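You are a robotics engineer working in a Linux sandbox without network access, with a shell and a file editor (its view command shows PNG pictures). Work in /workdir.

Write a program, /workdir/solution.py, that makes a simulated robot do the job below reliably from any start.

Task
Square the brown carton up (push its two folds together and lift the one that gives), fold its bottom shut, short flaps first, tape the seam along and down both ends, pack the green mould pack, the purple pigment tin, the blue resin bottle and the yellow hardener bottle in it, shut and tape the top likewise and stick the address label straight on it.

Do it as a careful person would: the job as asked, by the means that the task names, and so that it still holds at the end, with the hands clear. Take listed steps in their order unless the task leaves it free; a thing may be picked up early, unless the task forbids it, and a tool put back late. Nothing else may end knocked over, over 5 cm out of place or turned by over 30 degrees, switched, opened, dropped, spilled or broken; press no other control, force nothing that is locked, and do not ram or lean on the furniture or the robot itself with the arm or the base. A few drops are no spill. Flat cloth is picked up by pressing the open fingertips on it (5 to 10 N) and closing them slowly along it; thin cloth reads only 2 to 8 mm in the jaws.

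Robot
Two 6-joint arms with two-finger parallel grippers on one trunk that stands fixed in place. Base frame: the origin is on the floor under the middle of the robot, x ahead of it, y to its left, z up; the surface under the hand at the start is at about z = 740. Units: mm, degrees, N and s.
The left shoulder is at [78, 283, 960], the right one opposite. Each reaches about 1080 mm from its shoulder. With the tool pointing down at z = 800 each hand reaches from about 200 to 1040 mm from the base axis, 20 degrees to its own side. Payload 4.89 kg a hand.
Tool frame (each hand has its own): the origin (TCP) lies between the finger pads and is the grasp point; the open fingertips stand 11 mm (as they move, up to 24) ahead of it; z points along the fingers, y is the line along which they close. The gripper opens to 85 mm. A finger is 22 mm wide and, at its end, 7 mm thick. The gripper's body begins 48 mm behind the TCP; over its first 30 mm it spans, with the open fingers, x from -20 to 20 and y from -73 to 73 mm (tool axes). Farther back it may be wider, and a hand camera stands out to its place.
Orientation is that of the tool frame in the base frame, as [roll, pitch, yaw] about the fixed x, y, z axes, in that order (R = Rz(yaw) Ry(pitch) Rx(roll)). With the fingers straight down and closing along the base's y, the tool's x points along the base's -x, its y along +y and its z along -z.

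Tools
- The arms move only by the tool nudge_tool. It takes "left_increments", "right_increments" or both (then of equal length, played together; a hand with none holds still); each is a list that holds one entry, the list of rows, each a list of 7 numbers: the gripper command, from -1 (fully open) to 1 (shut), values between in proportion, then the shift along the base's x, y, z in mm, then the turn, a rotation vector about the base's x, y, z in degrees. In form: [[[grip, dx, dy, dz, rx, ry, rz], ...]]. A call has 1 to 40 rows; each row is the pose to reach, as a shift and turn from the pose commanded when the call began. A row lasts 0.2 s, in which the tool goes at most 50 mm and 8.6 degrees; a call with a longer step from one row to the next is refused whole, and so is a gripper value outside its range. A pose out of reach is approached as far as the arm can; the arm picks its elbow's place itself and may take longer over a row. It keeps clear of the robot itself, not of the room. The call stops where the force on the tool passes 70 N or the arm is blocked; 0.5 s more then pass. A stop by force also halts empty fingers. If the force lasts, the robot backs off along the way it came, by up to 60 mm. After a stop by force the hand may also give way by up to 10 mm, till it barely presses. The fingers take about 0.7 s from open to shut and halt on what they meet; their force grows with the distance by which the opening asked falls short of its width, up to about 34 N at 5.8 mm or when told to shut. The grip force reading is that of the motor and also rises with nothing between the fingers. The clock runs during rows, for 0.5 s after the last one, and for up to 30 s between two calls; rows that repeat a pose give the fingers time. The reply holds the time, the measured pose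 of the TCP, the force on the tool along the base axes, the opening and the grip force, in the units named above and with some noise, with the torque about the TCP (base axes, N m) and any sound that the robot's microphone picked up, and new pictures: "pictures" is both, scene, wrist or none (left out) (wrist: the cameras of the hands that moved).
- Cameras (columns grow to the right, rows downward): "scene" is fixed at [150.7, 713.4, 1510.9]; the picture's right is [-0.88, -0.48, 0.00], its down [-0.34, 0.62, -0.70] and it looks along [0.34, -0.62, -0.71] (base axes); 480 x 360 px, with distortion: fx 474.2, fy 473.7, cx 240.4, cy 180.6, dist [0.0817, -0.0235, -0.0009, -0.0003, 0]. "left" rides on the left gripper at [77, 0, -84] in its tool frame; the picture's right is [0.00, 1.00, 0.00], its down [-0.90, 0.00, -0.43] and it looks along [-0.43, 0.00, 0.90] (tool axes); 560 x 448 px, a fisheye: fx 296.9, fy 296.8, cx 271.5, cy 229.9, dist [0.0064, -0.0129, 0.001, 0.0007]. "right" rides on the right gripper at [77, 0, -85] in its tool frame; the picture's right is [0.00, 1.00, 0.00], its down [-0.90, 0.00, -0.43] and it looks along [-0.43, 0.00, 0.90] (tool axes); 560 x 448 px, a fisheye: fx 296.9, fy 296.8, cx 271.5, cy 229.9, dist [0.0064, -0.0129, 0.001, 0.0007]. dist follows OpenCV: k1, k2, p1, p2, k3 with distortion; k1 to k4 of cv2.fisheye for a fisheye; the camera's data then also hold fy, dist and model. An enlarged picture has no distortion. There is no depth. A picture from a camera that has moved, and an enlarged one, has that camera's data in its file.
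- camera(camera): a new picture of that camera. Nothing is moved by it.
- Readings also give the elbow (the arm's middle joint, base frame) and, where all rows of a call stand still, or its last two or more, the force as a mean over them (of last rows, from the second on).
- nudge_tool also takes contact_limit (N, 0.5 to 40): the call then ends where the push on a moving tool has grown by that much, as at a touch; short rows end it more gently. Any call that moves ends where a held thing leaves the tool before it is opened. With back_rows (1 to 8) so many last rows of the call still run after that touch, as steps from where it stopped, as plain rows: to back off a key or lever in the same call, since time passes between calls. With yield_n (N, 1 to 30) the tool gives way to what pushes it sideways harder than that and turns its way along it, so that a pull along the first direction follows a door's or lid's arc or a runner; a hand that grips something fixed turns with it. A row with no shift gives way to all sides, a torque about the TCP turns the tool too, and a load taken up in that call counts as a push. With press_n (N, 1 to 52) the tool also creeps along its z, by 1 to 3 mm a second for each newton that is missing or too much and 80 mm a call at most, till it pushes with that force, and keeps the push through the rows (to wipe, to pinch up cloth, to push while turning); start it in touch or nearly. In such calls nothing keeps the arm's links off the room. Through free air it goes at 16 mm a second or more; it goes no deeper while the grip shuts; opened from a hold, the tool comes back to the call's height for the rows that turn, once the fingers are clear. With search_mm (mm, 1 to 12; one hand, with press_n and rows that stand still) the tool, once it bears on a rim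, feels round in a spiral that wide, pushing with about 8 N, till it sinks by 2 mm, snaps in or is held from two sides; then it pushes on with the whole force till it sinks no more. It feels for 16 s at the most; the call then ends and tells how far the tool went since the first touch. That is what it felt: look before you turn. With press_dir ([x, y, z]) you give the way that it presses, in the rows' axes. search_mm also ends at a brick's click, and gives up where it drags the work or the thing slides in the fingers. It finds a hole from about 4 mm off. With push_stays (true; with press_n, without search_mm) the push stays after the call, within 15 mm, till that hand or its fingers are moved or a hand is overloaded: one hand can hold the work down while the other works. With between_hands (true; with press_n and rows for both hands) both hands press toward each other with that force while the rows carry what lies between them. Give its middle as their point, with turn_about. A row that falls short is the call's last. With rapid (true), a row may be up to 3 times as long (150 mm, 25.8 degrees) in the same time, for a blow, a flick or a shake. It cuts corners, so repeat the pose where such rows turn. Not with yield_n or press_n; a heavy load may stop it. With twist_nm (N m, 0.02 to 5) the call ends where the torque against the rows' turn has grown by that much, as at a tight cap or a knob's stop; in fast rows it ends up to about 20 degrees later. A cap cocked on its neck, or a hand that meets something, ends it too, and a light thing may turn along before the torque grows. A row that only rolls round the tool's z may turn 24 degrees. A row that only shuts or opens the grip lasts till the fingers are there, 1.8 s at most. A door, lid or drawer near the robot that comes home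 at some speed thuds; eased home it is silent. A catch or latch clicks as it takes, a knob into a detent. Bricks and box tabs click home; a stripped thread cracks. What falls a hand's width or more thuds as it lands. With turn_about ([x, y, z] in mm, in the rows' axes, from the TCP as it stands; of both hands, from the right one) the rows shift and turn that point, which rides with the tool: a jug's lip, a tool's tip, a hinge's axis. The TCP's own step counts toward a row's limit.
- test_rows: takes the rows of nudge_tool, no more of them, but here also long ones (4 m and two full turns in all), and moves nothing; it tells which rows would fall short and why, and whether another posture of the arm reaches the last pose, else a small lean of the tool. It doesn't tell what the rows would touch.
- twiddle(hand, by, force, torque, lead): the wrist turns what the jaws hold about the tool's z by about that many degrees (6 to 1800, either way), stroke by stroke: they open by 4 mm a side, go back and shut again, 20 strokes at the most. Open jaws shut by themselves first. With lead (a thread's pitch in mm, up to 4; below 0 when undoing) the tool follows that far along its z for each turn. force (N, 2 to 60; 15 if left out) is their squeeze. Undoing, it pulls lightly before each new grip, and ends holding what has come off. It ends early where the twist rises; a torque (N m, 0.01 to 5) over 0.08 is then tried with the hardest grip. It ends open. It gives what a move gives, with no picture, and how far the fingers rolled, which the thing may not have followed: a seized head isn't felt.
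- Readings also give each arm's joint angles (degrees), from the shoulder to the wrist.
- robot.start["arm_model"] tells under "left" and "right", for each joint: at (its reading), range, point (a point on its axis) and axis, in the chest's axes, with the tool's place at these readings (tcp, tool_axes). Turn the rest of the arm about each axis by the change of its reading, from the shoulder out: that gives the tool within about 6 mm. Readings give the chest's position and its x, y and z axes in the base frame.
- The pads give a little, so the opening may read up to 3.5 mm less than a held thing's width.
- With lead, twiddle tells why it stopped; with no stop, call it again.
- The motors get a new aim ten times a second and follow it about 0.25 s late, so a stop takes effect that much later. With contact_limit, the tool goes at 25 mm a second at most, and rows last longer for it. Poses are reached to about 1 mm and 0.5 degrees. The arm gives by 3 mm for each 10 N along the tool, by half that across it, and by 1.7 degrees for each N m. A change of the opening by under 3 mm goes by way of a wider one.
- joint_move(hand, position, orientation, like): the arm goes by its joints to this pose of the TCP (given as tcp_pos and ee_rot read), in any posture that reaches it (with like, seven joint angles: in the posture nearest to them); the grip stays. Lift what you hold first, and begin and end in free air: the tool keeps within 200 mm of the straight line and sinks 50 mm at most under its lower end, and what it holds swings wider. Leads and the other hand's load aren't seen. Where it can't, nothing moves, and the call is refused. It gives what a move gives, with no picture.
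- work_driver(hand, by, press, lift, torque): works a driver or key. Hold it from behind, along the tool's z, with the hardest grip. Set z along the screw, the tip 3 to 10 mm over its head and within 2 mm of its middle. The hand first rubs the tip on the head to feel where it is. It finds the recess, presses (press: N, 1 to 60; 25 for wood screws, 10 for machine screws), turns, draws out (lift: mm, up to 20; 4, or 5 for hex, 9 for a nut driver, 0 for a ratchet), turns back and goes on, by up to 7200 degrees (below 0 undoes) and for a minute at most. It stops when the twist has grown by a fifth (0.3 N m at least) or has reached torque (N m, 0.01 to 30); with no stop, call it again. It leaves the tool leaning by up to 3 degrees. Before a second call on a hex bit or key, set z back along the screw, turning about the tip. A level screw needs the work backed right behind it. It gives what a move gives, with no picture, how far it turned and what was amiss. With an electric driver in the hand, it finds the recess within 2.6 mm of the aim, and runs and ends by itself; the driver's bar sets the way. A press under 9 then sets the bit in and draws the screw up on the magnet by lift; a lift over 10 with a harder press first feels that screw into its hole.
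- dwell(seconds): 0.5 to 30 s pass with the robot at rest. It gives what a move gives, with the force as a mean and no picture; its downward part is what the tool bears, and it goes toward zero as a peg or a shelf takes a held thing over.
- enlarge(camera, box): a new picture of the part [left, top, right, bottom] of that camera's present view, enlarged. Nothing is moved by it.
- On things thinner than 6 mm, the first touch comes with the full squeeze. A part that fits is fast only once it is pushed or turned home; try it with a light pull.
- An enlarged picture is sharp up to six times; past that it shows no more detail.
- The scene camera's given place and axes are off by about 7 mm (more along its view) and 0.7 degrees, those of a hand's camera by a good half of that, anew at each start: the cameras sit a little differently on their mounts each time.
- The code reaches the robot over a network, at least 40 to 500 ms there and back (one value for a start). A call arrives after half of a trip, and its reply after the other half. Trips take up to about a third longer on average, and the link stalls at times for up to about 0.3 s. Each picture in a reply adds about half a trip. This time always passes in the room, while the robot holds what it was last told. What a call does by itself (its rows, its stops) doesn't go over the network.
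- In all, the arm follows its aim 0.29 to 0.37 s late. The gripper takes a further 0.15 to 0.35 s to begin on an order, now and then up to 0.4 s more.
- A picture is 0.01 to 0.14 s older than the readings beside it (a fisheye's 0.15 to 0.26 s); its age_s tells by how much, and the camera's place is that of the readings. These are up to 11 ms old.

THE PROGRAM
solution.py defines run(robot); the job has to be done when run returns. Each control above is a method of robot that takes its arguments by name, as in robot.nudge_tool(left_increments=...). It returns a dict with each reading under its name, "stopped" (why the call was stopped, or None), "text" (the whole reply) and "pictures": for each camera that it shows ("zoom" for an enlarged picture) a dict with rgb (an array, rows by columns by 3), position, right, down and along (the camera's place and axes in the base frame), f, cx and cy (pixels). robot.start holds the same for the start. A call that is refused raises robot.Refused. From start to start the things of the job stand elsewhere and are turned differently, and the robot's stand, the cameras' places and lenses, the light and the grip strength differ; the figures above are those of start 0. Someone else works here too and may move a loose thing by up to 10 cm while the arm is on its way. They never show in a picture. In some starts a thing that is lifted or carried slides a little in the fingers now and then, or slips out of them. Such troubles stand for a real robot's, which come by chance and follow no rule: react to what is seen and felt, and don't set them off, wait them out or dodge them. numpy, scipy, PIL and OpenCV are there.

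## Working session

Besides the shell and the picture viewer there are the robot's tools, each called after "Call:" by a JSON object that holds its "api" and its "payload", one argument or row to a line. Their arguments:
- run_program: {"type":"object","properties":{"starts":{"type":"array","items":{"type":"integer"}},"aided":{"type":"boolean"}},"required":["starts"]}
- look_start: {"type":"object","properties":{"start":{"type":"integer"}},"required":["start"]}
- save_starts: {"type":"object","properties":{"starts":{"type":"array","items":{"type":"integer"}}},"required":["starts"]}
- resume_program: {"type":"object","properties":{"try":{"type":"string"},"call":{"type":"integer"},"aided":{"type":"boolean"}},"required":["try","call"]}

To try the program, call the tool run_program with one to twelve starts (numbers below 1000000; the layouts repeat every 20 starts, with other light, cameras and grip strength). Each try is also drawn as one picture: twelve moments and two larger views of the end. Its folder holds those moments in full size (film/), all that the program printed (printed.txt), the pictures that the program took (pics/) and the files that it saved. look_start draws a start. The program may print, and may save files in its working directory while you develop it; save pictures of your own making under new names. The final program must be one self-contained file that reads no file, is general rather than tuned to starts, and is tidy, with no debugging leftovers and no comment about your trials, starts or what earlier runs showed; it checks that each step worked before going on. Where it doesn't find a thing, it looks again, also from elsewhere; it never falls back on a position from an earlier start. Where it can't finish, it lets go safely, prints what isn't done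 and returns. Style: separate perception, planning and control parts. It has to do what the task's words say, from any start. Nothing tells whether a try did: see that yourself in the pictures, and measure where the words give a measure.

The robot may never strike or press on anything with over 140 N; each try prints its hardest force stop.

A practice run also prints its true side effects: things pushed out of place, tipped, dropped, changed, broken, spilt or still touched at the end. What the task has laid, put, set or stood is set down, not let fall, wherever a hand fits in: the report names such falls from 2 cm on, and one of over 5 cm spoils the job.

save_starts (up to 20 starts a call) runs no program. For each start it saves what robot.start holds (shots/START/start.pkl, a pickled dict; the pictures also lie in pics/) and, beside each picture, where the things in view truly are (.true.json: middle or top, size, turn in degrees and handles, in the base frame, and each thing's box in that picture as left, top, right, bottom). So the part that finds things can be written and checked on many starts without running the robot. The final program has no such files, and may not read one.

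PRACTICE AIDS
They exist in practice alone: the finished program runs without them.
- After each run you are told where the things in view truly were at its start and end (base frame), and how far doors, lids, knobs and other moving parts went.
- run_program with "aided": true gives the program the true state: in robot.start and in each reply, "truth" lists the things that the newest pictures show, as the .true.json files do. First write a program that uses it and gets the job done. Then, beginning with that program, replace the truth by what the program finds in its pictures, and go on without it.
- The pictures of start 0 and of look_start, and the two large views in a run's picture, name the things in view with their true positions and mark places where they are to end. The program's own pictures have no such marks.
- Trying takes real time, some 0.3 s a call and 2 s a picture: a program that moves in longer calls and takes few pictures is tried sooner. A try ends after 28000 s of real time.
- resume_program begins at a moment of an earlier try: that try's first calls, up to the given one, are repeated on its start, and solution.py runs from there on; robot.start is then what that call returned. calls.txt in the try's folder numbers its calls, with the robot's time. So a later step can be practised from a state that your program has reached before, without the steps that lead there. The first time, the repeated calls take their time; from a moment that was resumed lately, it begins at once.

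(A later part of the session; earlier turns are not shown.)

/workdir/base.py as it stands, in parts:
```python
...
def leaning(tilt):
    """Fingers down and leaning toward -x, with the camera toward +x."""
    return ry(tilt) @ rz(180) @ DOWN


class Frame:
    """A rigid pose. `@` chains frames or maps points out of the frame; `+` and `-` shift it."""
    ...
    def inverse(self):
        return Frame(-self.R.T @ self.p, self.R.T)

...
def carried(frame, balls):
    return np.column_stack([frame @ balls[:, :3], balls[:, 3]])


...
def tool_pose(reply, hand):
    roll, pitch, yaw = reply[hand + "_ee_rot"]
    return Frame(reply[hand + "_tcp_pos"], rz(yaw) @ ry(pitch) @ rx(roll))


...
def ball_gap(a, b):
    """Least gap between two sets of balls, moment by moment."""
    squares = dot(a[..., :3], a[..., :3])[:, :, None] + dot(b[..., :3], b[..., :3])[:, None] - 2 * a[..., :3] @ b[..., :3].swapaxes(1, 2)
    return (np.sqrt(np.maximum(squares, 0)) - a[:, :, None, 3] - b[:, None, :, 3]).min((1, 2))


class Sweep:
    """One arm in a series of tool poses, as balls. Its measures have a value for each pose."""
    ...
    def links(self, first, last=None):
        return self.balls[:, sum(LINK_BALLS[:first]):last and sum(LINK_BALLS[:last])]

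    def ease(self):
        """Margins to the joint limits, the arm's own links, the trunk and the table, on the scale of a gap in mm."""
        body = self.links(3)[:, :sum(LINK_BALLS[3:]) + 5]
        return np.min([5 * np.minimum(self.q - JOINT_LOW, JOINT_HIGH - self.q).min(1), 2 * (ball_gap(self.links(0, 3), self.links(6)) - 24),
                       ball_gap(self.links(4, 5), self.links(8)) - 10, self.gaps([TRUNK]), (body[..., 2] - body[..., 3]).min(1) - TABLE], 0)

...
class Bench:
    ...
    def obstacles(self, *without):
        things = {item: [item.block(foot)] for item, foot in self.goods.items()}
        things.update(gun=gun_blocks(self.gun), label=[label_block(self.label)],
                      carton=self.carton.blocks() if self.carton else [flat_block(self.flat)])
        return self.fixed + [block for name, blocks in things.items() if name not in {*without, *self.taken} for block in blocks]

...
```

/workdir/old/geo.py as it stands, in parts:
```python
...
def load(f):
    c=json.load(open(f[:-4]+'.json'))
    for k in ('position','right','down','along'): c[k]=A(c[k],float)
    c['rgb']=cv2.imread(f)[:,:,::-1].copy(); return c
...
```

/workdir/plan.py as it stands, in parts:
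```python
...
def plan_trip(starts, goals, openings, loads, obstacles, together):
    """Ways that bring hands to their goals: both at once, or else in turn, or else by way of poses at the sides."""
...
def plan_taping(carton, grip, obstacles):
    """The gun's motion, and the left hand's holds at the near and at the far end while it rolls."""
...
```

```bash
cd /workdir && cat dev.py lg.sh fake.py && grep -n -A12 "^132 " runs/048_start20/log.txt | cut -c1-900 | head -40; ls runs/048_start20; sed -n 118,137p runs/048_start20/calls.txt | cut -c1-300
```

```text
"""dev harness: logs every call, keeps pictures with the truth, lets the truth overrule wrong perception"""
import sys,time,pickle,traceback,os
import work
from work import *
np.set_printoptions(precision=1,suppress=True,linewidth=200)
LOG=None; TR={}; STATE=dict(n=0,step='',job=None)
def log(*a):
    global LOG
    LOG=LOG or open('log.txt','w'); print(*a,file=LOG,flush=True)
def carton_truth(T):
    o=[]
    for t in T:
        if t['name']=='brown carton': o.append('C%s y%.0f t%.0f'%(np.array(t['centre']),t['yaw'],t['tilt']))
        elif 'brown carton' in t['name'] and 'now' in t: o.append('%s=%.0f'%(''.join(w[:2] for w in t['name'].split()[2:]),t['now']))
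    return ' '.join(sorted(o))
def slim(b):
    return b and dict(flat=b.flat,gun=b.gun,label=b.label,goods={i.name:f for i,f in b.goods.items()},carton=b.carton,taken={str(t) for t in b.taken})
class Spy:
    def __init__(s,robot): s.r=robot; s.start=robot.start; s.Refused=robot.Refused; s.keep(robot.start,'start')
    def keep(s,r,where):
        job=STATE['job']; T=r.get('truth') or []
        for t in T:
            old=TR.get(t['name'])
            if old and 'centre' in t and 'brown' not in t['name'] and (norm(vec(*old['centre'])-t['centre'])>4 or abs(old.get('tilt',0)-t.get('tilt',0))>5): log('   ** moved',t['name'],old['centre'],'->',t['centre'],'yaw',old.get('yaw'),t.get('yaw'),'tilt',t.get('tilt'))
            TR[t['name']]=t
        STATE['seen']={t['name']:t for t in T}
        if T: log('   truth',carton_truth(T))
        o=dict(r); o['pictures']={k:{**p,'rgb':cv2.imencode('.png',p['rgb'])[1]} for k,p in r['pictures'].items()}
        os.makedirs('snaps',exist_ok=True)
        pickle.dump(dict(reply=o,where=where,step=STATE['step'],bench=job and slim(job.bench),loads=job and dict(job.arms.loads),cameras=job and job.lookout.cameras),open('snaps/%03d.pkl'%STATE['n'],'wb'))
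    def __getattr__(s,name):
        def call(**k):
            aim=dict(STATE['job'].arms.aim); r=getattr(s.r,name)(**k); STATE['n']+=1
            def e(h): return 'e%s'%(np.array(r[h+'_tcp_pos'])-aim[h].p-k[h+'_increments'][0][-1][1:4]).round(1) if h+'_increments' in k and not r['stopped'] else ''
            st=[f for f in traceback.extract_stack() if f.filename.endswith('work.py') and f.name not in('follow','move','<lambda>','run')]
            where='.'.join(f.name for f in st[-4:])+':%d'%max([f.lineno for f in st[-2:]] or [0])
            hs=[h for h in HANDS if h+'_increments' in k] or HANDS
            log('%d t%.0f %s'%(STATE['n'],r['clock'],where),*['%s%s%s F%s o%.1f'%(h[0],np.array(r[h+'_tcp_pos']).round().astype(int),e(h),np.array(r.get(h+'_mean force',r[h+'_ft_force'])),r[h+'_opening']) for h in hs],
                ('STOP '+r['stopped'][:70]) if r['stopped'] else '',('HEARD '+r['heard']) if r.get('heard') else '','UNREACH '+r['text'][-300:] if 'out of reach' in r['text'] else '')
            if r.get('pictures'): s.keep(r,where)
            return r
        return call
def true_pose(bench,thing,T):
    if thing=='gun': t=T.get('red tape gun'); return t and Frame(t['centre'],rz(t['yaw']))
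    if thing=='label': t=T.get('address label'); return None if not t or t['centre'][2]>830 else on_table(*t['centre'][:2],t['yaw']+90)
    if thing in GOODS:
        t=T.get(thing.name)
        return None if not t or t.get('tilt',0)>15 else on_table(*t['centre'][:2],bench.goods[thing].yaw+wrap(t['yaw']-bench.goods[thing].yaw,90)*thing.square,bench.floors(vec(*t['centre']))[0])
    t=T.get('brown carton')
    if t is None: return None
    if bench.carton is None: return on_table(*t['centre'][:2],t['yaw']+90)@Frame((0,-62,0))
    return true_carton(bench.carton,t).frame
def true_carton(c,t):
    k=min((1,3),key=lambda k:norm(c.wall(k)@(1.75,0,0)-t['centre'])); w=c.wall(k)
    if abs(w.R[2,0])<.5: yaw=wrap(t['yaw']-heading(w.R[:,0]),90) if abs(w.R[2,1])<.5 else 0
    else: yaw=wrap(t['yaw']-heading(w.R[:,1]),90)
    c=c.changed(frame=moved(c.frame,(0,0,yaw)))
    return c.changed(frame=c.frame+(t['centre']-c.wall(k)@(1.75,0,0))*(1,1,0))
def install(overrule):
    find=Lookout.find
    def find2(s,thing,pictures):
        t0=time.process_time(); got=find(s,thing,pictures); true=true_pose(s.bench,thing,STATE['seen']); known=s.bench.pose(thing)
        def err(a,b): return 'None' if a is None or b is None else '%s %.1f'%((a.p-b.p)[:2],wrap(rotvec(a.R@b.R.T)[2],90)*(thing not in GOODS[1:]))
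        log('   find',thing,'got-true',err(got,true),'| known-true',err(known,true),'| got-known',err(got,known),'%.1fs'%(time.process_time()-t0))
        if overrule and true is not None and (got is None or norm((got.p-true.p)[:2])>5): log('   !! OVERRULED'); return true
        return got
    Lookout.find=find2
    fa=Lookout.find_anywhere
    def fa2(s,thing,pictures):
        got=fa(s,thing,pictures); t=STATE['seen'].get('red tape gun' if thing=='gun' else str(thing),{})
        if thing in GOODS or thing=='gun': log('   anywhere',thing,got and ((thing.middle(got) if thing in GOODS else got.p),'axis',got.R[:,2]*10,'yaw %.0f'%got.yaw),'true',[t.get(k) for k in('centre','yaw','tilt')])
        return got
    Lookout.find_anywhere=fa2
    li=Lookout.look_inside
    def li2(s,hand):
        r=li(s,hand); c=true_pose(s.bench,'carton',STATE['seen']) or s.bench.carton.frame
        log('   inside',[str(i) for i in r],*['%s%s t%.0f'%(i.colour,c.inverse()@t['centre'],t.get('tilt',0)) for i in GOODS for t in [STATE['seen'].get(i.name)] if t and (s.bench.inside(i))],
            *['HELD %s%s t%.0f'%(i.colour,s.arms.pose(hand).inverse()@t['centre']-goods_grip(i,i.tilt).inverse()@i.middle(Frame()),t.get('tilt',0)) for i in GOODS for t in [STATE['seen'].get(i.name)] if t and i in s.bench.taken])
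        return r
    Lookout.look_inside=li2
    def wrapf(name,fmt):
        f=getattr(work,name)
        def g(*a,**k):
            r=f(*a,**k); log('   '+name,fmt(r,*a)); return r
        setattr(work,name,g)
    wrapf('place_carton',lambda r,*a:'%s yaw %.1f score %.2f upper %s'%(r[0].frame.p,r[0].frame.yaw,r[1],r[0].upper))
    wrapf('find_skew',lambda r,*a:'%s yaw %.1f skew %.1f score %.2f'%(r[0].frame.p,r[0].frame.yaw,r[0].skew,r[1]))
    wrapf('find_held_label',lambda r,*a:r and '%s %.1f'%(r.p,r.yaw))
    wrapf('find_tape',lambda r,*a:r)
    wrapf('find_grip',lambda r,*a:r and '%s %.1f'%(r.p,rotvec(r.R@leaning(0).T)[1]))
    wrapf('find_stuck_label',lambda r,p,place:r and '%s %.1f'%(place.inverse()@r.p,wrap(r.yaw-place.yaw,180)))
    ap=Job.approach
    def approach(s,thing,*a):
        m=ap(s,thing,*a); log('   approached',thing,'margin %.0f'%m.margin); return m
    Job.approach=approach
def play(robot,overrule=True,first=0,last=99,state=None,patch=None):
    install(overrule); robot=Spy(robot); job=STATE['job']=Job(robot)
    if patch: patch(job)
    if state:
        S=pickle.load(open(state,'rb')); b=S['bench']; names={i.name:i for i in GOODS}
        b.goods={names[i.name]:f for i,f in b.goods.items()}; b.taken={names.get(str(t),t) for t in b.taken}; b.packed={names[i.name] for i in getattr(b,'packed',())}
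        job.bench=job.lookout.bench=b; job.lookout.cameras=S['cameras']; vars(job).update(S['job']); job.arms.openings=S['openings']; job.arms.settle(HANDS,hold=3); first=S['k']
    for k,(name,step) in list(enumerate(job.steps()))[first:last]:
        STATE['step']=name; log('=====',k,name,'after call',STATE['n'])
        if job.bench:
            job.bench.fixed[0].view.results={}
            pickle.dump(dict(k=k,bench=job.bench,cameras=job.lookout.cameras,openings=job.arms.openings,job={a:v for a,v in vars(job).items() if a not in('arms','lookout','bench')}),open('state%d.pkl'%k,'wb'))
        try: step()
        except Exception as e:
            log('FAILED',name,repr(e),traceback.format_exc()); print('FAILED',name,repr(e)[:200]); break
    else: print('ALL DONE')
    print('clock',job.arms.reply['clock'],'calls',STATE['n'])
    try: job.lookout.snap(HANDS); job.arms.let_go()
    except Exception: pass
#!/bin/bash
# lg.sh RUN FROM TO : compact log between two call numbers
awk -v a=$2 -v b=$3 '/^[0-9]+ t/{n=$1} n>=a&&n<=b' runs/$1/log.txt | grep -v "travel:\|snap.settle\|   truth $\|^  File\|^    [a-z~^]" | sed -E 's/^([0-9]+ t[0-9]+) ([a-z_]+\.)*([a-z_]+\.[a-z_]+:[0-9]+)/\1 \3/; s/stopped in row ([0-9]+) \((.)[a-z]+ hand\): the (.{12}).{0,34}/\1\2 \3/; s/ +/ /g; s/\[ /[/g; s/ ..tofl=-?0//g; s/ ..bofl=-?0//g' | cut -c1-${4:-170}
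"""dry run of the control code on a kinematic stand-in"""
import sys,time,pickle; sys.path.insert(0,'/workdir')
import work
from work import *
from tb import true_bench,why
from scipy.spatial.transform import Rotation
class Robot:
    def dwell(s,seconds): s.t+=seconds; return s.last
    class Refused(Exception): pass
    def __init__(s,n):
        s.start=pickle.load(open(f'/workdir/shots/{n}/start.pkl','rb')); s.P={h:tool_pose(s.start,h) for h in HANDS}; s.w={h:85 for h in HANDS}; s.t=0; s.n=0; s.pics=0
    def nudge_tool(s,pictures=None,contact_limit=None,**k):
        s.n+=1
        for key,rows in k.items():
            h=key.split('_')[0]; rows=np.array(rows[0]); assert 1<=len(rows)<=40
            prev=np.zeros(7)
            for r in rows:
                assert norm(r[1:4]-prev[1:4])<=50 and Frame(R=turn(r[4:])).apart(Frame(R=turn(prev[4:])))[1]<=8.6; prev=r
            s.P[h]=Frame(s.P[h].p+r[1:4],turn(r[4:])@s.P[h].R); s.w[h]=max((1-r[0])*42.5,0); s.pics+=bool(pictures)
        s.t+=len(rows)*.2+.8
        o={'stopped':'touch' if contact_limit==3 and len(rows)==6 else None,'text':'','heard':'snap rip','pictures':{}}
        for h in HANDS: o.update({h+'_tcp_pos':s.P[h].p,h+'_ee_rot':Rotation.from_matrix(s.P[h].R).as_euler('xyz',degrees=True),h+'_opening':s.w[h],h+'_grasp_force':30,h+'_ft_force':[0,0,12 if s.w[h]>40 else 0]})
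        s.last=o; return o
def soft(c,m):
    if not c and 'room' in m: print('   !!',m)
work.require=soft
def bench_of(n):
    try:
        b=pickle.load(open(f'/workdir/v/bench{n}.pkl','rb')); b.goods={it:b.goods[it.name] for it in GOODS}; b.packed=set(); return b
    except FileNotFoundError: return true_bench(n)
g0=Job.grasp
def go(n):
    r=Robot(n); b=bench_of(n)
    def survey(s): s.bench=b; s.arms.move({h:[p] for h,p in plan_survey(vec(0,0,0))[-1].items()}); return b
    Lookout.survey=survey; Lookout.refresh=lambda s,p:None; Lookout.find_anywhere=lambda s,t,p:s.bench.pose(t); Lookout.find=lambda s,t,p:None if t=='label' and s.arms.loads else s.bench.pose(t); Lookout.snap=lambda s,h,**k:(s.arms.settle(h,pictures='wrist'),[None])[1]
    work.find_skew=lambda p,c,r:(c,1); work.find_flaps=lambda p,c,w:c; work.place_carton=lambda p,c,*a:(c,1); work.find_tape=lambda p,c:[1,1,1]
    work.find_held_label=lambda *a:Frame(); work.find_grip=lambda *a:USUAL_GRIP; work.find_stuck_label=lambda p,pl:pl
    Arms.width=lambda s,h:s.want if s.reply[h+'_opening']<(20 if s.want==22 and h=='right' else 1) else s.reply[h+'_opening']; g=Job.grasp
    def grasp(s,t,p,w,*l): s.arms.want=w; return g0(s,t,p,w,*l)
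    Job.grasp=grasp; Arms.want=85; Job.start_opening=lambda s,m:([s.arms.move(m[k]) for k in('down','squeeze','open')],6)[1]
    Roller.bear=lambda s,st,t:s.roll([st],3)
    Arms.touch=lambda s,h,by,l=3:s.shift(h,unit(by)*8)
    job=Job(r); t=time.time(); out=[]
    ap=Job.approach
    def approach(s,thing,*a):
        m=ap(s,thing,*a); out.append('%s%.0f'%(str(thing)[:2],m.margin))
        if m.margin<5: print('   ',thing,why(m,s.bench.obstacles(thing)),s.bench.pose(thing).p,s.top_spot.p)
        return m
    Job.approach=approach
    try:
        for name,step in job.steps(): step(); out.append('|')
    except Failed as e:
        import traceback; out.append('FAILED %s: %s %s'%(name,e,[f.name+':%d'%f.lineno for f in traceback.extract_tb(e.__traceback__)][1:]))
    Job.approach=ap
    print(n,*['%.0f,%.0f,%.0f'%(*p.p[:2],p.yaw) for p in (job.bottom_spot,job.top_spot) if p],'sim %.0f calls %d pics %d cpu %.0f'%(r.t,r.n,r.pics,time.time()-t),' '.join(out),flush=True); return job
if __name__=='__main__':
    for n in sys.argv[1:]: go(int(n))
212:132 t377 go_to.go_to.travel.<genexpr>:127 l[ 240  504 1055]e[-115.8  442.4   54.2] F[-0.1 -0.9  0.3] o70.1 r[ 523  190 1040]e[-78.6 120.2 -68.1] F[ 0.4  0.2 -4.3] o22.0   UNREACH 1.3, 110.7, 68.1, -98.0]
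213-right_elbow: [229.6, -288.9, 1327.7]
214-left joints allow a turn about the tool's z of: [0.0, -250.0]
215-right joints allow a turn about the tool's z of: [270.0, -70.0]
216-chest position: [0.1, -0.2, 959.9]
217-chest axes: [[1.0, -0.0001, -0.0001], [0.0001, 1.0, 0.0], [0.0001, 0.0, 1.0]]
218-133 t380 go_to.go_to.travel.rise:129 l[ 241  507 1094]e[ 0.3  3.2 -1.3] F[-0.1 -0.3  0.7] o70.1 r[ 523  191 1095]e[ 0.1  0.7 -0.1] F[-0.6  0.5 -3.3] o22.0   
219-134 t381 go_to.go_to.travel.<genexpr>:127 l[ 242  499 1092]e[-114.3  437.1   90.9] F[-0.2  0.3 -0.9] o70.1   UNREACH  22.0
220-right_grasp_force: 23.9
221-right_joint angles: [35.8, 29.4, 0.0, 64.9, 103.2, 68.1, -97.9]
222-right_elbow: [224.4, -292.2, 1332.5]
223-left joints allow a turn about the tool's z of: [100.0, -240.0]
224-chest position: [0.1, -0.1, 959.9]
calls.txt
film
film.png
log.txt
pics
printed.txt
snaps
solution.py
state1.pkl
state2.pkl
state3.pkl
state4.pkl
118 344.1 s nudge_tool
119 346.0 s nudge_tool
120 347.1 s nudge_tool
121 354.4 s nudge_tool
122 355.4 s nudge_tool
123 357.4 s nudge_tool
124 358.4 s nudge_tool
125 361.4 s nudge_tool
126 363.6 s nudge_tool
127 365.3 s nudge_tool
128 368.5 s nudge_tool
129 370.2 s nudge_tool
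130 372.8 s nudge_tool
131 373.9 s nudge_tool
132 376.7 s nudge_tool
133 379.8 s nudge_tool
134 380.9 s nudge_tool
135 383.4 s nudge_tool
136 384.6 s nudge_tool
137 387.1 s nudge_tool
```

```bash
cd /workdir && ./lg.sh 048_start24 318 345 250; echo ------; ./lg.sh 048_start27 160 182 250; grep -A25 "^FAILED" runs/048_start27/log.txt | cut -c1-200; grep -A25 "^FAILED" runs/048_start24/log.txt | cut -c1-200
```

```text
 truth C[495. 65. 792.] y-33 t90 batofl=-59 bawa=93 frtofl=-57 letofl=93 lewa=87 ritofl=94 riwa=87
 place_carton [462.8 7.3 792.8] yaw -32.4 score 0.56 upper [99. -59. 102. -61.]
 place_carton [463.1 7.3 792.8] yaw -32.4 score 0.57 upper [102. -59. 101. -61.]
319 t935 go_to.go_to.travel.<genexpr>:127 l[562 168 924]e[0.9 2.3 0.7] F[0.3 0.6 0.7] o60.0 r[364 -151 924]e[-1.5 -0.1 -0.2] F[0. 0.2 -0.8] o60.5 
 truth C[495. 65. 792.] y-33 t90 babofl=90 batofl=-59 bawa=93 frbofl=90 frtofl=-57 letofl=93 ritofl=94
 place_carton [464.1 8.3 792.8] yaw -32.4 score 0.56 upper [102. -59. 101. -61.]
 find carton got-true [3.5 0.5] 0.6 | known-true [2.5 -0.5] 0.6 | got-known [1. 1.] 0.0 0.6s
 approached carton margin 2
321 t939 shut.fold:599 l[541 132 853]e[1.3 -0.1 -0.9] F[0.1 0.1 0.2] o60.0 r[388 -117 854]e[1. 0.2 0.4] F[-0.4 0.3 -0.7] o60.5 
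322 t945 shut.fold:599 l[486 47 899]e[0.1 0.2 1.4] F[1.8 -0.5 3.1] o60.0 r[442 -33 897]e[1. -0.6 -0.3] F[-1.6 -1.4 1. ] o60.5 
323 t948 shut.fold:599 l[480 36 870]e[0.7 -0.6 2.5] F[0.1 -1.3 8.1] o60.2 r[448 -22 870]e[1.1 0.4 2.6] F[0. 0.4 5.5] o60.5 
324 t959 fold.wait:588 l[480 36 869] F[1.1 -1.6 6.1] o60.2 r[448 -22 869] F[0.8 1.1 5.6] o60.5 
325 t962 shut.fold:599 l[496 60 909]e[1.3 -0.7 -0.3] F[-0.3 -0.2 0.8] o60.0 r[432 -45 908]e[0.6 1.1 -0.8] F[0.1 -0.4 0.3] o60.5 
326 t963 shut.fold:599 l[531 119 1008]e[-0.5 -0.8 -0.7] F[-0.7 -0.2 0.2] o60.0 r[397 -105 1009]e[2.2 0.1 0.3] F[0. 0.1 0.3] o60.5 
327 t966 take_looks.go_to.travel.<genexpr>:127 l[537 112 1030]e[0.2 -0.4 -0.3] F[0.2 -0.2 -1. ] o85.3 r[392 -96 1031]e[1.8 1. -0. ] F[-0.4 0.5 0.5] o85.1 
 truth C[495. 64. 792.] y-32 t90 batofl=40 bawa=93 frtofl=41 letofl=93 lewa=87 ritofl=93 riwa=87
 place_carton [463.4 6.4 792.8] yaw -32.0 score 0.58 upper [102. 51. 101. 39.]
 place_carton [463.4 6.4 792.8] yaw -32.0 score 0.58 upper [102. 49. 101. 39.]
===== 12 tape its top after call 328
329 t973 go_to.go_to.travel.<genexpr>:127 l[450 478 1100]e[-0.5 -1.7 -0.2] F[-1.1 0. 0. ] o84.7 r[397 219 899]e[0.3 0.9 -0.3] F[0.7 0. 0.3] o60.3 
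 truth C[495. 64. 792.] y-32 t90 batofl=40 bawa=93 frbofl=90 frtofl=41 lebofl=90 letofl=93 lewa=87 ritofl=93
 find gun got-true [-1.4 -0.1] 0.6 | known-true [-3.3 0.5] 0.3 | got-known [1.9 -0.6] 0.4 0.2s
 approached gun margin 43
331 t977 tape.grasp:700 r[394 217 813]e[-2.8 -0.4 -0.7] F[0. 0.2 -0.2] o60.3 
 truth C[495. 64. 792.] y-32 t90 babofl=90 batofl=40 bawa=93 frbofl=90 frtofl=41 lebofl=90 letofl=93 lewa=87
 find gun got-true [-0.9 -0.2] 0.9 | known-true [-3.3 0.5] 0.3 | got-known [2.4 -0.7] 0.6 0.2s
333 t981 tape.grasp:700 r[396 218 769]e[-0.6 0. -0.4] F[0. 0.5 -0.1] o60.3 
334 t984 grasp.grip:379 r[396 218 768]e[-0.4 -0.2 -0.6] F[0. -0.2 0.1] o22.2 
335 t986 lift_gun.grip:617 r[396 218 768]e[-0.4 -0.2 -0.6] F[-0. -0.1 0.3] o22.2 
336 t989 tape.lift_gun:703 r[444 214 867]e[0.8 -0.3 -0.1] F[0.3 -0. -4. ] o22.2 
337 t992 lift_gun.grip:621 r[444 214 867]e[0.8 -0.4 -0.5] F[0. 0.1 -4.2] o22.2 
338 t994 tape.lift_gun:703 r[427 215 970]e[0.4 -0.3 0.7] F[-0.1 -0.4 -3.9] o22.2 
 ** moved red tape gun [449.0, 232.0, 769.0] -> [483.0, 229.0, 956.0] yaw -4.0 -4.0 tilt 20
 truth C[495. 64. 792.] y-32 t90 batofl=40 bawa=93 frbofl=90 frtofl=41 lebofl=90 letofl=93 lewa=87 ritofl=93
 find_grip [-55.2 -18. -5.6] -34.6
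FAILED tape its top Failed('there is no room for the hands at the carton') Traceback (most recent call last):
 ~~~~^^
 ~~~~~~~~~~~~~~^^
 (first, middle, last), grip = self.aim_gun()
 ~~~~~~~~~~~~^^
base.Failed: there is no room for the hands at the carton

 truth C[495. 64. 792.] y-32 t90 batofl=40 bawa=93 frbofl=90 frtofl=41 lebofl=90 letofl=93 lewa=87 ritofl=93
341 t1007 let_go.lower:105 r[427 216 849]e[0.9 -0.1 -0.3] F[-0.3 -0.1 -4.5] o22.2 
342 t1010 let_go.lower:105 r[428 215 828] F[0.8 -1.4 -3.2] o22.2 STOP 9r force on the
343 t1011 let_go.lower:105 r[429 216 829] F[-0.1 -0.7 -2.9] o22.2 STOP 3r force on the
344 t1014 release.grip:89 r[428 216 829]e[-0.3 -0.1 -0.4] F[0. 0.2 -0.7] o52.7 
345 t1024 let_go.rise:107 l[450 478 1100]e[-0.3 -1.2 -0.1] F[0.1 -0.3 -0.6] o85.1 r[428 215 1060]e[-1.2 -0.8 -0.2] F[-0.3 0.1 -0.7] o52.7 
------
160 t445 go_to.go_to.travel.<genexpr>:127 l[526 114 936]e[-0.5 -0.5 0.2] F[-0.4 0.8 -0.5] o60.3 r[438 -110 936]e[0.4 0.7 -0.2] F[0.1 1.3 0.3] o59.8 
 truth C[517. 62. 839.] y-113 t93 babofl=90 batofl=1 bawa=93 frbofl=90 frtofl=1 lebofl=92 riwa=87
 place_carton [488.9 0.7 838.6] yaw -19.6 score 0.42 upper [90. 90. 90. 90.]
 find carton got-true [-3.5 0.7] 2.1 | known-true [-1.3 -1.2] 0.0 | got-known [-2.2 1.9] 2.1 0.5s
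 approached carton margin 35
162 t448 carry_through.carry:568 l[520 98 846]e[-0. 0.4 0.1] F[0.6 -0.8 -0.5] o60.3 r[445 -92 846]e[0.2 1. -0.1] F[-0.6 -0.6 -0.4] o59.8 
163 t450 carry_through.carry:568 l[514 83 846]e[1.2 3.5 0.2] F[2.5 12.9 0.2] o61.4 r[452 -78 848]e[0.1 -3. 1.8] F[-1.6 -13. 4.1] o61.1 
164 t455 carry_through.carry:568 l[514 76 810]e[1. 3.2 1.6] F[2.9 12.3 2.4] o61.6 r[429 -73 808]e[-1.2 -3.1 -0.3] F[-3.4 -13.1 -3.4] o61.1 
165 t457 carry_through.carry:568 l[514 77 802] F[1. 2.2 0.5] o60.7 r[429 -73 801] F[-0.9 -2.8 1.1] o60.2 STOP 4l force on the
166 t458 carry_through.carry:568 l[524 94 803]e[-0.3 -0.5 0.8] F[-0.3 0.7 -0.2] o60.1 r[420 -90 801]e[-0. 0.8 0.1] F[0.2 0.4 0.1] o60.2 
167 t459 carry_through.carry:568 l[535 111 913]e[0.6 -0.1 0.9] F[0.3 0.9 -1.6] o60.1 r[408 -108 911]e[-0. -0.5 -0.9] F[-0.1 -0.9 -0.8] o60.2 
168 t461 take_looks.go_to.travel.<genexpr>:127 l[538 108 1032]e[-0.3 -1.1 0.8] F[0.2 -1.3 -0.3] o85.0 r[392 -100 1031]e[0.8 -0.4 0.5] F[-0.3 0.8 -0.6] o84.8 
 truth C[497. 64. 792.] y-31 t90 babofl=90 batofl=1 bawa=93 frtofl=1 lewa=87 riwa=87
 find_skew [466. 6.9 792.8] yaw 148.4 skew 3.0 score 0.45
===== 6 open its top wide after call 169
170 t468 go_to.go_to.travel.<genexpr>:127 l[488 49 960]e[-0.2 0. 0.5] F[-0.1 -0.2 0.3] o59.6 r[444 -34 958]e[0.2 0.9 -1. ] F[0.4 -0.2 -0.8] o60.2 
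 truth C[497. 64. 792.] y-31 t90 babofl=90 batofl=1 bawa=93 frbofl=90 frtofl=1 lewa=87 riwa=87
 place_carton [466.7 7. 792.8] yaw -30.9 score 0.38 upper [0. 0. 0. 0.]
 find carton got-true [1.2 1.8] 0.1 | known-true [0.4 1.8] -0.6 | got-known [0.7 0. ] 0.8 0.7s
 approached carton margin 45
172 t470 splay:606 l[487 48 909]e[-0.8 -0.6 -0.2] F[0. 0. -0.5] o59.6 r[442 -35 910]e[-1.9 0.1 0.3] F[0.3 0.1 0.1] o60.2 
173 t475 splay:607 l[524 107 849]e[0.8 0.3 2.6] F[-1.8 -0.5 7.4] o60.6 r[408 -93 848]e[-0.5 -0.2 2.2] F[0.8 -0.3 5.6] o60.3 
174 t477 splay:609 l[519 100 892]e[-0.3 -0.1 0.1] F[1. -1.1 -0.6] o60.2 r[412 -86 892]e[-0.2 -0.2 0.2] F[0.9 0. 0.6] o60.3 
175 t478 splay:609 l[512 89 907]e[0. -0.2 0.2] F[0.4 -0.4 -0.2] o60.2 r[419 -75 907]e[-0.7 -0.2 0.3] F[0.3 -1. -1.3] o60.3 
176 t479 splay:609 l[513 89 986]e[0.3 0.3 -0.6] F[-1. -0.6 -0.2] o60.2 r[419 -76 987]e[-0.6 -0.6 0.3] F[-0.6 -0.1 -0.6] o60.3 
177 t481 take_looks.go_to.travel.<genexpr>:127 l[539 112 1031]e[0.1 0.3 -0.1] F[0.4 -0.1 0.8] o85.0 r[392 -98 1030]e[-0.4 -0.5 -0.4] F[-0.1 -0.3 -1. ] o84.8 
 truth C[500. 68. 792.] y-32 t90 batofl=-56 bawa=93 frbofl=90 frtofl=-57 lewa=87 riwa=87
 place_carton [466.3 9.8 792.8] yaw -31.8 score 0.52 upper [0. -61. 0. -55.]
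 place_carton [466.3 10.1 792.8] yaw -31.6 score 0.55 upper [0. -59. 0. -57.]
===== 7 pack the green mould pack after call 178
FAILED pack the green mould pack Failed('there is no free way for the hands') Traceback (most recent call last):
 ~~~~^^
 ~~~~~~~~~^^^^^^^^^^^^^^^^^^^^^^^^^^^^^^^^^^^^^^^^^^^^^^^^^^^^^^^^^^^^
base.Failed: there is no free way for the hands

 truth C[500. 68. 792.] y-32 t90 batofl=-56 bawa=93 frbofl=90 frtofl=-57 lewa=87 riwa=87
180 t488 let_go.rise:107 l[539 112 1060]e[0. 0.3 0.1] F[-0.1 0.1 0.8] o85.2 r[392 -98 1060]e[-0.2 -0.5 -0.4] F[-0.1 0.4 0.7] o84.8 
FAILED pack the green mould pack Failed('there is no free way for the hands') Traceback (most recent call last):
  File "/workdir/dev.py", line 108, in play
    try: step()
         ~~~~^^
  File "/workdir/work.py", line 481, in pack
    self.stow(item)
    ~~~~~~~~~^^^^^^
  File "/workdir/work.py", line 449, in stow
    pick = self.grasp(item, lambda obstacles: plan_packing_pick(item, bench.goods[item], obstacles), item.width, item)
  File "/workdir/work.py", line 374, in grasp
    pick = self.approach(thing, planner, *leaving)
  File "/workdir/dev.py", line 94, in approach
    m=ap(s,thing,*a); log('   approached',thing,'margin %.0f'%m.margin); return m
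  File "/workdir/work.py", line 360, in approach
    self.go_to(motion)
    ~~~~~~~~~~^^^^^^^^
  File "/workdir/work.py", line 352, in go_to
    self.arms.go_to(motion, self.bench.obstacles())
    ~~~~~~~~~~~~~~~^^^^^^^^^^^^^^^^^^^^^^^^^^^^^^^^
  File "/workdir/work.py", line 134, in go_to
    self.travel({hand: motion.start.get(hand) or plan_rest(hand, self.aim[hand], motion, obstacles) for hand in HANDS}, obstacles, motion.openings)
    ~~~~~~~~~~~^^^^^^^^^^^^^^^^^^^^^^^^^^^^^^^^^^^^^^^^^^^^^^^^^^^^^^^^^^^^^^^^^^^^^^^^^^^^^^^^^^^^^^^^^^^^^^^^^^^^^^^^^^^^^^^^^^^^^^^^^^^^^^^^^^^^
  File "/workdir/work.py", line 126, in travel
    ways = plan_trip(self.aim, due, widths, self.loads, obstacles, attempt == 0) if due else []
           ~~~~~~~~~^^^^^^^^^^^^^^^^^^^^^^^^^^^^^^^^^^^^^^^^^^^^^^^^^^^^^^^^^^^^
  File "/workdir/plan.py", line 137, in plan_trip
FAILED tape its top Failed('there is no room for the hands at the carton') Traceback (most recent call last):
  File "/workdir/dev.py", line 108, in play
    try: step()
         ~~~~^^
  File "/workdir/work.py", line 704, in tape
    laid = laid or self.lay_strip()
                   ~~~~~~~~~~~~~~^^
  File "/workdir/work.py", line 661, in lay_strip
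    (first, middle, last), grip = self.aim_gun()
                                  ~~~~~~~~~~~~^^
  File "/workdir/work.py", line 651, in aim_gun
    plan = self.approach("carton", lambda obstacles: plan_taping(bench.carton, grip, obstacles))
  File "/workdir/dev.py", line 94, in approach
    m=ap(s,thing,*a); log('   approached',thing,'margin %.0f'%m.margin); return m
  File "/workdir/work.py", line 358, in approach
    require(motion.margin > 0, f"there is no room for the hands at the {thing}")
    ~~~~~~~^^^^^^^^^^^^^^^^^^^^^^^^^^^^^^^^^^^^^^^^^^^^^^^^^^^^^^^^^^^^^^^^^^^^^
  File "/workdir/base.py", line 32, in require
    raise Failed(complaint)
base.Failed: there is no room for the hands at the carton

340 t998 snap.settle:197 l[ 450  478 1100]e[-0.4 -2.  -0.3] F[ 0.1 -0.1  0.1] o85.1 r[427 215 970]e[ 0.5 -0.3  0.7] F[ 0.3 -0.  -4.3] o22.2   
   truth C[495.  64. 792.] y-32 t90 batofl=40 bawa=93 frbofl=90 frtofl=41 lebofl=90 letofl=93 lewa=87 ritofl=93
341 t1007 let_go.lower:105 r[427 216 849]e[ 0.9 -0.1 -0.3] F[-0.3 -0.1 -4.5] o22.2   
342 t1010 let_go.lower:105 r[428 215 828] F[ 0.8 -1.4 -3.2] o22.2 STOP stopped in row 9 (right hand): the force on the tool changed by as muc  
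343 t1011 let_go.lower:105 r[429 216 829] F[-0.1 -0.7 -2.9] o22.2 STOP stopped in row 3 (right hand): the force on the tool changed by as muc  
```

```bash
cd /workdir && cat sn.py tb.py; cat > t2.py <<'E'
import pickle,sys
from work import *
from tb import why
np.set_printoptions(precision=1,suppress=True,linewidth=200)
for n in (120,121,131):
    try:
        S=pickle.load(open('runs/048_start20/snaps/%03d.pkl'%n,'rb'))
    except FileNotFoundError: continue
    print(n,S['where']); print(S['reply']['text'][:1500])
E
python3 t2.py; ls runs/048_start20/snaps | tail -8; sed -n 195,245p runs/048_start20/log.txt | cut -c1-260
```

```text
"""load snaps of a run"""
import pickle,sys,glob
from work import *
from sv import save,tile
np.set_printoptions(precision=2,suppress=True,linewidth=200)
def snap(run,n):
    S=pickle.load(open(f'/workdir/runs/{run}/snaps/{n:03d}.pkl','rb')); r=S['reply']
    for p in r['pictures'].values(): p['rgb']=cv2.imdecode(p['rgb'],1)
    S['pics']=(S['cameras'] or Cameras()).pictures(r,S['loads'] or {}); S['T']={t['name']:t for t in r.get('truth') or []}
    return S
def snaps(run,where=''):
    for f in sorted(glob.glob(f'/workdir/runs/{run}/snaps/*.pkl')):
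        S=pickle.load(open(f,'rb'))
        if where in S['where']+' '+S['step']: yield f.split('/')[-3],int(f[-7:-4])
def bright(im): return np.clip(im*(150/np.percentile(im,80)),0,255)
if __name__=='__main__':
    run=sys.argv[1]; ims=[]
    for n in sys.argv[2:]:
        h=n[-1] if n[-1] in 'lr' else ''
        for p in snap(run,int(n.rstrip('lr')))['pics']:
            if p.hand.startswith(h):
                im=bright(p.rgb).astype(np.uint8); cv2.putText(im,n.rstrip('lr')+p.hand[0],(5,20),0,.7,(255,255,0),2); ims.append(im)
    save('v/a.png',tile(ims,min(len(ims),3 if len(ims)!=4 else 2)))
from plan import *
import glob,json,time,pickle
np.set_printoptions(precision=1,suppress=True,linewidth=170)
def layout(s):
    T={}
    for f in glob.glob(f'/workdir/shots/{s%20}/pics/*.true.json'):
        for t in json.load(open(f))['things']: T[t['name']]=t
    for f in glob.glob(f'/workdir/runs/043_start{s%20}/survey.pkl'):
        for r in pickle.load(open(f,'rb')):
            for t in r.get('truth') or []: T[t['name']]=t
    return T
def true_bench(s):
    T=layout(s); i=T['brown carton inside']; F=on_table(*i['top'][:2],i['yaw']+90)@Frame((45,-62,0))
    g=T['red tape gun']; gun=Frame(g['centre'],rz(g['yaw'])); l=T['address label']; label=on_table(*l['centre'][:2],l['yaw']+90)
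    goods={it:on_table(*T[it.name]['centre'][:2],T[it.name]['yaw']) for it in GOODS}
    fixed=feeder_blocks(label); pts=[b.corners() for b in fixed+gun_blocks(gun)+[flat_block(F)]+[it.block(f) for it,f in goods.items()]]
    T.setdefault('carton leaflet',dict(centre=[800,150,873],yaw=-90,size=[420,193,265]))
    for n,t in T.items():
        if 'leaflet' in n:
            f=on_table(*t['centre'][:2],wrap(t['yaw']+90,180))@Frame((-103,0,0)); fixed+=leaflet_blocks(f); pts.append(f@[(0,210,0),(0,-210,0)])
        elif len(t.get('size',()))==3 and not any(w in n for w in ('brown','label','gun','pack','tin','bottle')):
            fixed.append(Block(Frame(t['centre'],rz(t['yaw'])),t['size'],min(t['size'][:2])/2*('base' not in n))); pts.append(fixed[-1].corners())
    return Bench(fixed,ConvexHull(np.vstack(pts)[:,:2]).equations,F,gun,label,goods)
def why(m,ob):
    o=[]
    for h,s in m.sweeps.items():
        body=s.links(3)[:,:sum(LINK_BALLS[3:])+5]; lim=np.minimum(s.q-JOINT_LOW,JOINT_HIGH-s.q); k=np.unravel_index(lim.argmin(),lim.shape)
        o.append('%s lim%.0f(j%d@%d/%d) self%.0f fore%.0f trunk%.0f table%.0f'%(h[0],5*lim.min(),k[1],k[0],len(lim),2*(ball_gap(s.links(0,3),s.links(6)).min()-24),ball_gap(s.links(4,5),s.links(8)).min()-10,s.gaps([TRUNK]).min(),(body[...,2]-body[...,3]).min()-750))
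    if len(m.sweeps)==2: o.append('mutual%.0f'%ball_gap(*[s.balls for s in m.sweeps.values()]).min())
    d=[b.distance(m.balls[:,:3])-m.balls[:,3] for b in ob]; k=int(np.argmin([x.min() for x in d]))
    o.append('ob %.0f %s ball %s'%(d[k].min(),(2*ob[k].half).round() if hasattr(ob[k],'half') else 'clutter',m.balls[d[k].argmin()].round()))
    return ' | '.join(o)
120 search.take_looks.snap.settle:197
clock: 347.1
left_tcp_pos: [489.4, 163.1, 1094.0]
left_ee_rot: [-179.9, 21.0, 55.1]
left_ft_force: [0.1, 0.2, -0.7]
left_mean force: [-0.25, -0.07, 0.01]
left_ft_torque: [0.02, 0.0, 0.0]
left_opening: 84.8
left_grasp_force: 0.0
left_joint angles: [6.1, 1.2, 0.0, 95.6, 86.2, 71.8, -120.5]
left_elbow: [68.0, 409.5, 1380.9]
right_tcp_pos: [341.3, -48.0, 1092.9]
right_ee_rot: [-180.0, 21.1, -125.1]
right_ft_force: [0.1, -0.2, 0.3]
right_mean force: [-0.31, -0.18, 0.25]
right_ft_torque: [-0.03, -0.01, -0.04]
right_opening: 85.2
right_grasp_force: 0.0
right_joint angles: [31.7, -16.8, 0.0, 118.8, 121.6, 81.8, -21.8]
right_elbow: [-48.7, -478.8, 1367.6]
left joints allow a turn about the tool's z of: [50.0, -290.0]
right joints allow a turn about the tool's z of: [190.0, -150.0]
chest position: [0.0, -0.1, 959.9]
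chest axes: [[1.0, 0.0, 0.0], [0.0, 1.0, 0.0], [0.0, 0.0, 1.0]]
131 aim_gun.gun_grip.snap.settle:197
clock: 373.9
left_tcp_pos: [148.3, 860.2, 1099.3]
left_ee_rot: [179.8, -0.1, -180.0]
left_ft_force: [0.4, -0.9, 0.2]
left_mean force: [0.03, -0.07, 0.27]
left_ft_torque: [-0.02, 0.0, -0.04]
left_opening: 84.8
left_grasp_force: 0.1
left_joint angles: [-96.0, -8.4, 0.0, 104.2, 96.0, 90.0, -96.0]
left_elbow: [74.1, 358.2, 1384.5]
right_tcp_pos: [444.4, 312.3, 968.5]
right_ee_rot: [179.7, -14.9, -1.9]
right_ft_force: [-0.8, -0.4, -3.7]
right_mean force: [0.26, -0.16, -4.32]
right_ft_torque: [-0.06, 0.34, 0.0]
right_opening: 22.0
right_grasp_force: 23.8
right_joint angles: [56.7, 46.1, 0.0, 53.6, 107.3, 102.8, -122.2]
right_elbow: [223.2, -159.5, 1253.3]
right joints allow a turn about the tool's z of: [290.0, -50.0]
chest position: [0.1, -0.1, 959.9]
chest axes: [[1.0, 0.0, -0.0001], [0.0, 1.0, 0.0], [0.0001, 0.0, 1.0]]
102.pkl
110.pkl
112.pkl
120.pkl
122.pkl
124.pkl
131.pkl
138.pkl
   truth C[416. 129. 856.] y-180 t90 babofl=49 frbofl=51 frtofl=1 lebofl=99 letofl=0 lewa=87 ribofl=100 riwa=87
   find gun got-true [0.3 1.2] 0.4 | known-true [-1.2  1.3] 0.0 | got-known [ 1.4 -0.1] 0.4 0.2s
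   approached gun margin 37
123 t357 tape.grasp:700 r[415 316 813]e[ 0.6  2.3 -1.3] F[0.3 0.7 0.1] o60.3   
124 t358 grasp.in_place.snap.settle:197 r[415 316 813]e[ 0.6  2.3 -1.1] F[-0.4 -0.   0.1] o60.3   
   truth C[416. 129. 856.] y-180 t90 frbofl=51 frtofl=1 lebofl=99 letofl=0 lewa=87 ribofl=100 ritofl=-0 riwa=87
   find gun got-true [0.3 1.4] 0.5 | known-true [-1.2  1.3] 0.0 | got-known [1.4 0.2] 0.5 0.2s
125 t361 tape.grasp:700 r[415 314 769]e[ 0.6  0.2 -0.1] F[ 1.4 -0.2 -0.3] o60.3   
126 t364 tape.grasp.grip:379 r[415 314 769]e[0.6 0.1 0. ] F[ 0.2 -0.3 -0. ] o22.0   
127 t365 tape.lift_gun.grip:617 r[415 314 769]e[0.6 0.1 0. ] F[-0.2 -0.3  0.2] o22.0   
128 t368 tape.lift_gun:703 r[460 311 868]e[-0.8 -1.2  0.8] F[-0.  -0.2 -4. ] o22.0   
129 t370 tape.lift_gun.grip:621 r[460 311 869]e[-0.8 -1.1  1.4] F[ 0.  -0.2 -4.1] o22.0   
130 t373 tape.lift_gun:703 r[444 312 968]e[ 0.2 -0.6 -0.5] F[-0.2 -0.1 -3.5] o22.0   
131 t374 aim_gun.gun_grip.snap.settle:197 r[444 312 968]e[ 0.2 -0.6 -0.5] F[ 0.3 -0.2 -4.3] o22.0   
   ** moved red tape gun [464.0, 329.0, 769.0] -> [498.0, 328.0, 954.0] yaw -2.0 -2.0 tilt 21
   truth C[416. 129. 856.] y-180 t90 babofl=49 bawa=93 frbofl=51 frtofl=1 lebofl=99 letofl=0 lewa=87 ribofl=100
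   find_grip [-54.3 -19.5  -5.2] -36.2
132 t377 go_to.go_to.travel.<genexpr>:127 l[ 240  504 1055]e[-115.8  442.4   54.2] F[-0.1 -0.9  0.3] o70.1 r[ 523  190 1040]e[-78.6 120.2 -68.1] F[ 0.4  0.2 -4.3] o22.0   UNREACH 1.3, 110.7, 68.1, -98.0]
right_elbow: [229.6, -288.9, 1327.7]
left joints allow a turn about the tool's z of: [0.0, -250.0]
right joints allow a turn about the tool's z of: [270.0, -70.0]
chest position: [0.1, -0.2, 959.9]
chest axes: [[1.0, -0.0001, -0.0001], [0.0001, 1.0, 0.0], [0.0001, 0.0, 1.0]]
133 t380 go_to.go_to.travel.rise:129 l[ 241  507 1094]e[ 0.3  3.2 -1.3] F[-0.1 -0.3  0.7] o70.1 r[ 523  191 1095]e[ 0.1  0.7 -0.1] F[-0.6  0.5 -3.3] o22.0   
134 t381 go_to.go_to.travel.<genexpr>:127 l[ 242  499 1092]e[-114.3  437.1   90.9] F[-0.2  0.3 -0.9] o70.1   UNREACH  22.0
right_grasp_force: 23.9
right_joint angles: [35.8, 29.4, 0.0, 64.9, 103.2, 68.1, -97.9]
right_elbow: [224.4, -292.2, 1332.5]
left joints allow a turn about the tool's z of: [100.0, -240.0]
chest position: [0.1, -0.1, 959.9]
chest axes: [[1.0, 0.0, -0.0001], [0.0, 1.0, 0.0], [0.0001, 0.0, 1.0]]
135 t383 go_to.go_to.travel.rise:129 l[ 241  498 1136]e[-0.5 -1.2  0.9] F[ 0.   0.  -0.1] o70.1 r[ 523  191 1134]e[-0.3  0.6 -1.1] F[ 0.5  0.3 -5.4] o22.0   
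136 t385 go_to.go_to.travel.<genexpr>:127 l[ 244  488 1133]e[-112.   426.   131.8] F[ 0.4 -0.4  0.1] o70.1   UNREACH opening: 22.0
right_grasp_force: 23.2
right_joint angles: [35.8, 29.2, 0.0, 59.4, 97.6, 68.1, -97.9]
right_elbow: [226.1, -295.0, 1330.8]
left joints allow a turn about the tool's z of: [100.0, -240.0]
chest position: [0.0, -0.1, 959.9]
chest axes: [[1.0, 0.0, 0.0], [0.0, 1.0, 0.0], [0.0, 0.0, 1.0]]
137 t387 go_to.go_to.travel.rise:129 l[ 244  487 1174]e[-0.4 -0.3 -1.2] F[-0.3 -0.3  0.6] o70.1 r[ 523  191 1174]e[ 0.   0.9 -0.9] F[ 0.5  0.4 -3.8] o22.0   
FAILED tape its bottom Failed('the hands are stopped on their way') Traceback (most recent call last):
  File "/workdir/dev.py", line 108, in play
    try: step()
         ~~~~^^
  File "/workdir/work.py", line 704, in tape
    laid = laid or self.lay_strip()
                   ~~~~~~~~~~~~~~^^
  File "/workdir/work.py", line 661, in lay_strip
    (first, middle, last), grip = self.aim_gun()
                                  ~~~~~~~~~~~~^^
  File "/workdir/work.py", line 651, in aim_gun
```

```bash
cd /workdir && cat > t2.py <<'E'
import pickle,sys
from work import *
from tb import why
np.set_printoptions(precision=1,suppress=True,linewidth=200)
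S=pickle.load(open('runs/048_start20/snaps/138.pkl','rb')); print(S['reply']['text'][:900])
S=pickle.load(open('runs/048_start20/snaps/131.pkl','rb')); r=S['reply']
St=pickle.load(open('runs/048_start20/state4.pkl','rb')); b=St['bench']; names={i.name:i for i in GOODS}
b.goods={names[i.name]:f for i,f in b.goods.items()}; b.taken={'gun'}
aim={h:tool_pose(r,h) for h in HANDS}
grip=Frame((-54.3,-19.5,-5.2),leaning(-36.2))
m=plan_taping(b.carton,grip,b.obstacles('carton')); print(m.margin,[x.margin for x in m])
loads={'right':carried(grip.inverse(),GUN_BALLS)}
ways=plan_trip(aim,m.start,{'left':85,'right':22},loads,b.obstacles(),True)
for w in ways:
    for k in range(len(next(iter(w.values())))):
        s={h:Sweep(h,[p[k]],85) for h,p in w.items()}
        print(k,*['%s %s q%s ease %.0f'%(h[0],p[k].p,s[h].q[0],s[h].ease()[0]) for h,p in w.items()], [ '%.0f'%ball_gap(s['left'].links(0,3),s['left'].links(6))[0],'%.0f'%ball_gap(s['left'].links(0,3),s['left'].links(8))[0]])
E
python3 t2.py
```

```text
clock: 388.1
left_tcp_pos: [243.8, 487.4, 1174.0]
left_ee_rot: [180.0, 4.8, -179.8]
left_ft_force: [0.5, 0.1, 0.5]
left_mean force: [0.11, 0.08, 0.05]
left_ft_torque: [0.0, -0.02, -0.01]
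left_opening: 70.1
left_grasp_force: 0.1
left_joint angles: [-71.6, -51.0, 0.0, 112.9, 63.4, 85.5, -71.4]
left_elbow: [-35.1, 104.8, 1230.6]
right_tcp_pos: [523.2, 191.2, 1174.1]
right_ee_rot: [-167.4, 20.0, -42.3]
right_ft_force: [0.4, -0.6, -3.4]
right_mean force: [-0.09, 0.04, -4.03]
right_ft_torque: [0.05, 0.22, -0.02]
right_opening: 22.0
right_grasp_force: 23.7
right_joint angles: [35.9, 29.8, 0.0, 52.7, 91.4, 68.2, -97.9]
right_elbow: [227.1, -291.3, 1328.7]
left joints allow a turn about the tool's z of: [100.0, -240.0]
right joints allow a turn about the tool's z of: [270.0, -70.0]
chest position: [0.1, -0.1, 959.9]
chest axes: [[1.0, 0.0, -0.0001], [0.0, 1.0, 0.0], [0.0001, 0.0, 1.0]]
37.76490986114956 [45, 45, np.float64(37.76490986114956)]
0 l [ 159.8  815.8 1093.8] q[-95.3 -14.5 109.7  95.4  89.5 -95.3] ease 60 r [453.1 298.8 976.3] q[  54.6   44.2   55.4  107.2   99.  -119.4] ease 60 ['247', '294']
1 l [ 171.4  771.5 1088.4] q[-94.5 -20.6 114.7  94.1  89.  -94.4] ease 60 r [461.9 285.4 984. ] q[  52.4   42.3   57.3  107.3   95.2 -116.6] ease 60 ['235', '252']
2 l [ 182.9  727.1 1082.9] q[-93.4 -27.  119.   92.1  88.4 -93.2] ease 60 r [470.6 271.9 991.8] q[  50.1   40.4   59.2  107.5   91.3 -114. ] ease 60 ['211', '211']
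3 l [ 194.5  682.8 1077.4] q[-91.9 -33.4 122.8  89.4  87.9 -91.7] ease 60 r [479.4 258.5 999.6] q[  47.8   38.7   61.1  107.7   87.4 -111.3] ease 60 ['172', '172']
4 l [ 206.   638.4 1072. ] q[-89.8 -40.  125.9  86.1  87.3 -89.6] ease 60 r [ 488.1  245.  1007.3] q[  45.5   37.    63.1  108.1   83.5 -108.7] ease 60 ['135', '135']
5 l [ 217.6  594.  1066.5] q[-86.8 -46.3 128.4  82.4  86.7 -86.6] ease 60 r [ 496.9  231.6 1015.1] q[  43.1   35.3   65.   108.5   79.7 -106.1] ease 60 ['102', '102']
6 l [ 229.1  549.7 1061. ] q[-82.2 -52.  130.3  78.9  86.2 -81.9] ease 60 r [ 505.6  218.1 1022.9] q[  40.7   33.7   67.   109.    75.8 -103.5] ease 60 ['75', '75']
7 l [ 240.7  505.3 1055.6] q[-74.7 -56.5 131.7  76.5  85.8 -74.3] ease 60 r [ 514.3  204.7 1030.6] q[  38.3   32.2   69.   109.6   72.  -100.9] ease 60 ['56', '56']
8 l [ 252.2  461.  1050.1] q[-62.8 -58.7 133.   76.7  85.7 -62.3] ease 55 r [ 523.1  191.2 1038.4] q[ 35.9  30.7  71.  110.3  68.2 -98.1] ease 60 ['52', '52']
9 l [ 263.8  416.6 1044.6] q[-46.6 -57.8 134.2  80.3  86.1 -46.1] ease 60 r [ 531.8  177.8 1046.2] q[ 33.5  29.3  73.  111.1  64.4 -95.3] ease 60 ['64', '64']
10 l [ 275.3  372.2 1039.2] q[-28.9 -54.  135.1  86.4  87.2 -28.3] ease 60 r [ 540.6  164.3 1053.9] q[ 31.1  28.   75.  112.   60.8 -92.4] ease 60 ['94', '94']
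11 l [ 286.9  327.9 1033.7] q[-12.6 -48.2 135.3  93.6  88.7 -12.1] ease 60 r [ 549.3  150.9 1061.7] q[ 28.7  26.8  77.  113.   57.1 -89.3] ease 60 ['111', '111']
12 l [ 298.4  283.5 1028.2] q[  0.8 -41.3 134.7 100.6  90.2   1.4] ease 60 r [ 558.1  137.4 1069.5] q[ 26.4  25.6  79.  114.2  53.6 -86.1] ease 60 ['127', '127']
13 l [ 310.   239.1 1022.8] q[ 11.6 -33.8 133.2 106.9  91.7  12.1] ease 60 r [ 566.8  124.  1077.2] q[ 24.1  24.4  81.  115.7  50.1 -82.6] ease 60 ['153', '153']
14 l [ 321.5  194.8 1017.3] q[ 20.1 -26.3 130.7 112.2  93.   20.6] ease 60 r [ 575.5  110.5 1085. ] q[ 21.9  23.4  83.1 117.4  46.8 -78.8] ease 60 ['176', '187']
15 l [ 333.1  150.4 1011.8] q[ 26.9 -19.  127.5 116.4  94.1  27.3] ease 60 r [ 584.3   97.1 1092.8] q[ 19.7  22.4  85.1 119.4  43.5 -74.7] ease 60 ['189', '225']
16 l [ 344.6  106.1 1006.4] q[ 32.4 -12.  123.6 119.5  95.2  32.8] ease 60 r [ 593.    83.6 1100.5] q[ 17.7  21.5  87.1 121.8  40.4 -70.2] ease 60 ['204', '266']
17 l [ 356.2   61.7 1000.9] q[ 37.   -5.3 119.  121.7  96.1  37.3] ease 60 r [ 601.8   70.2 1108.3] q[ 15.6  20.7  89.1 124.8  37.5 -65.2] ease 60 ['221', '308']
```

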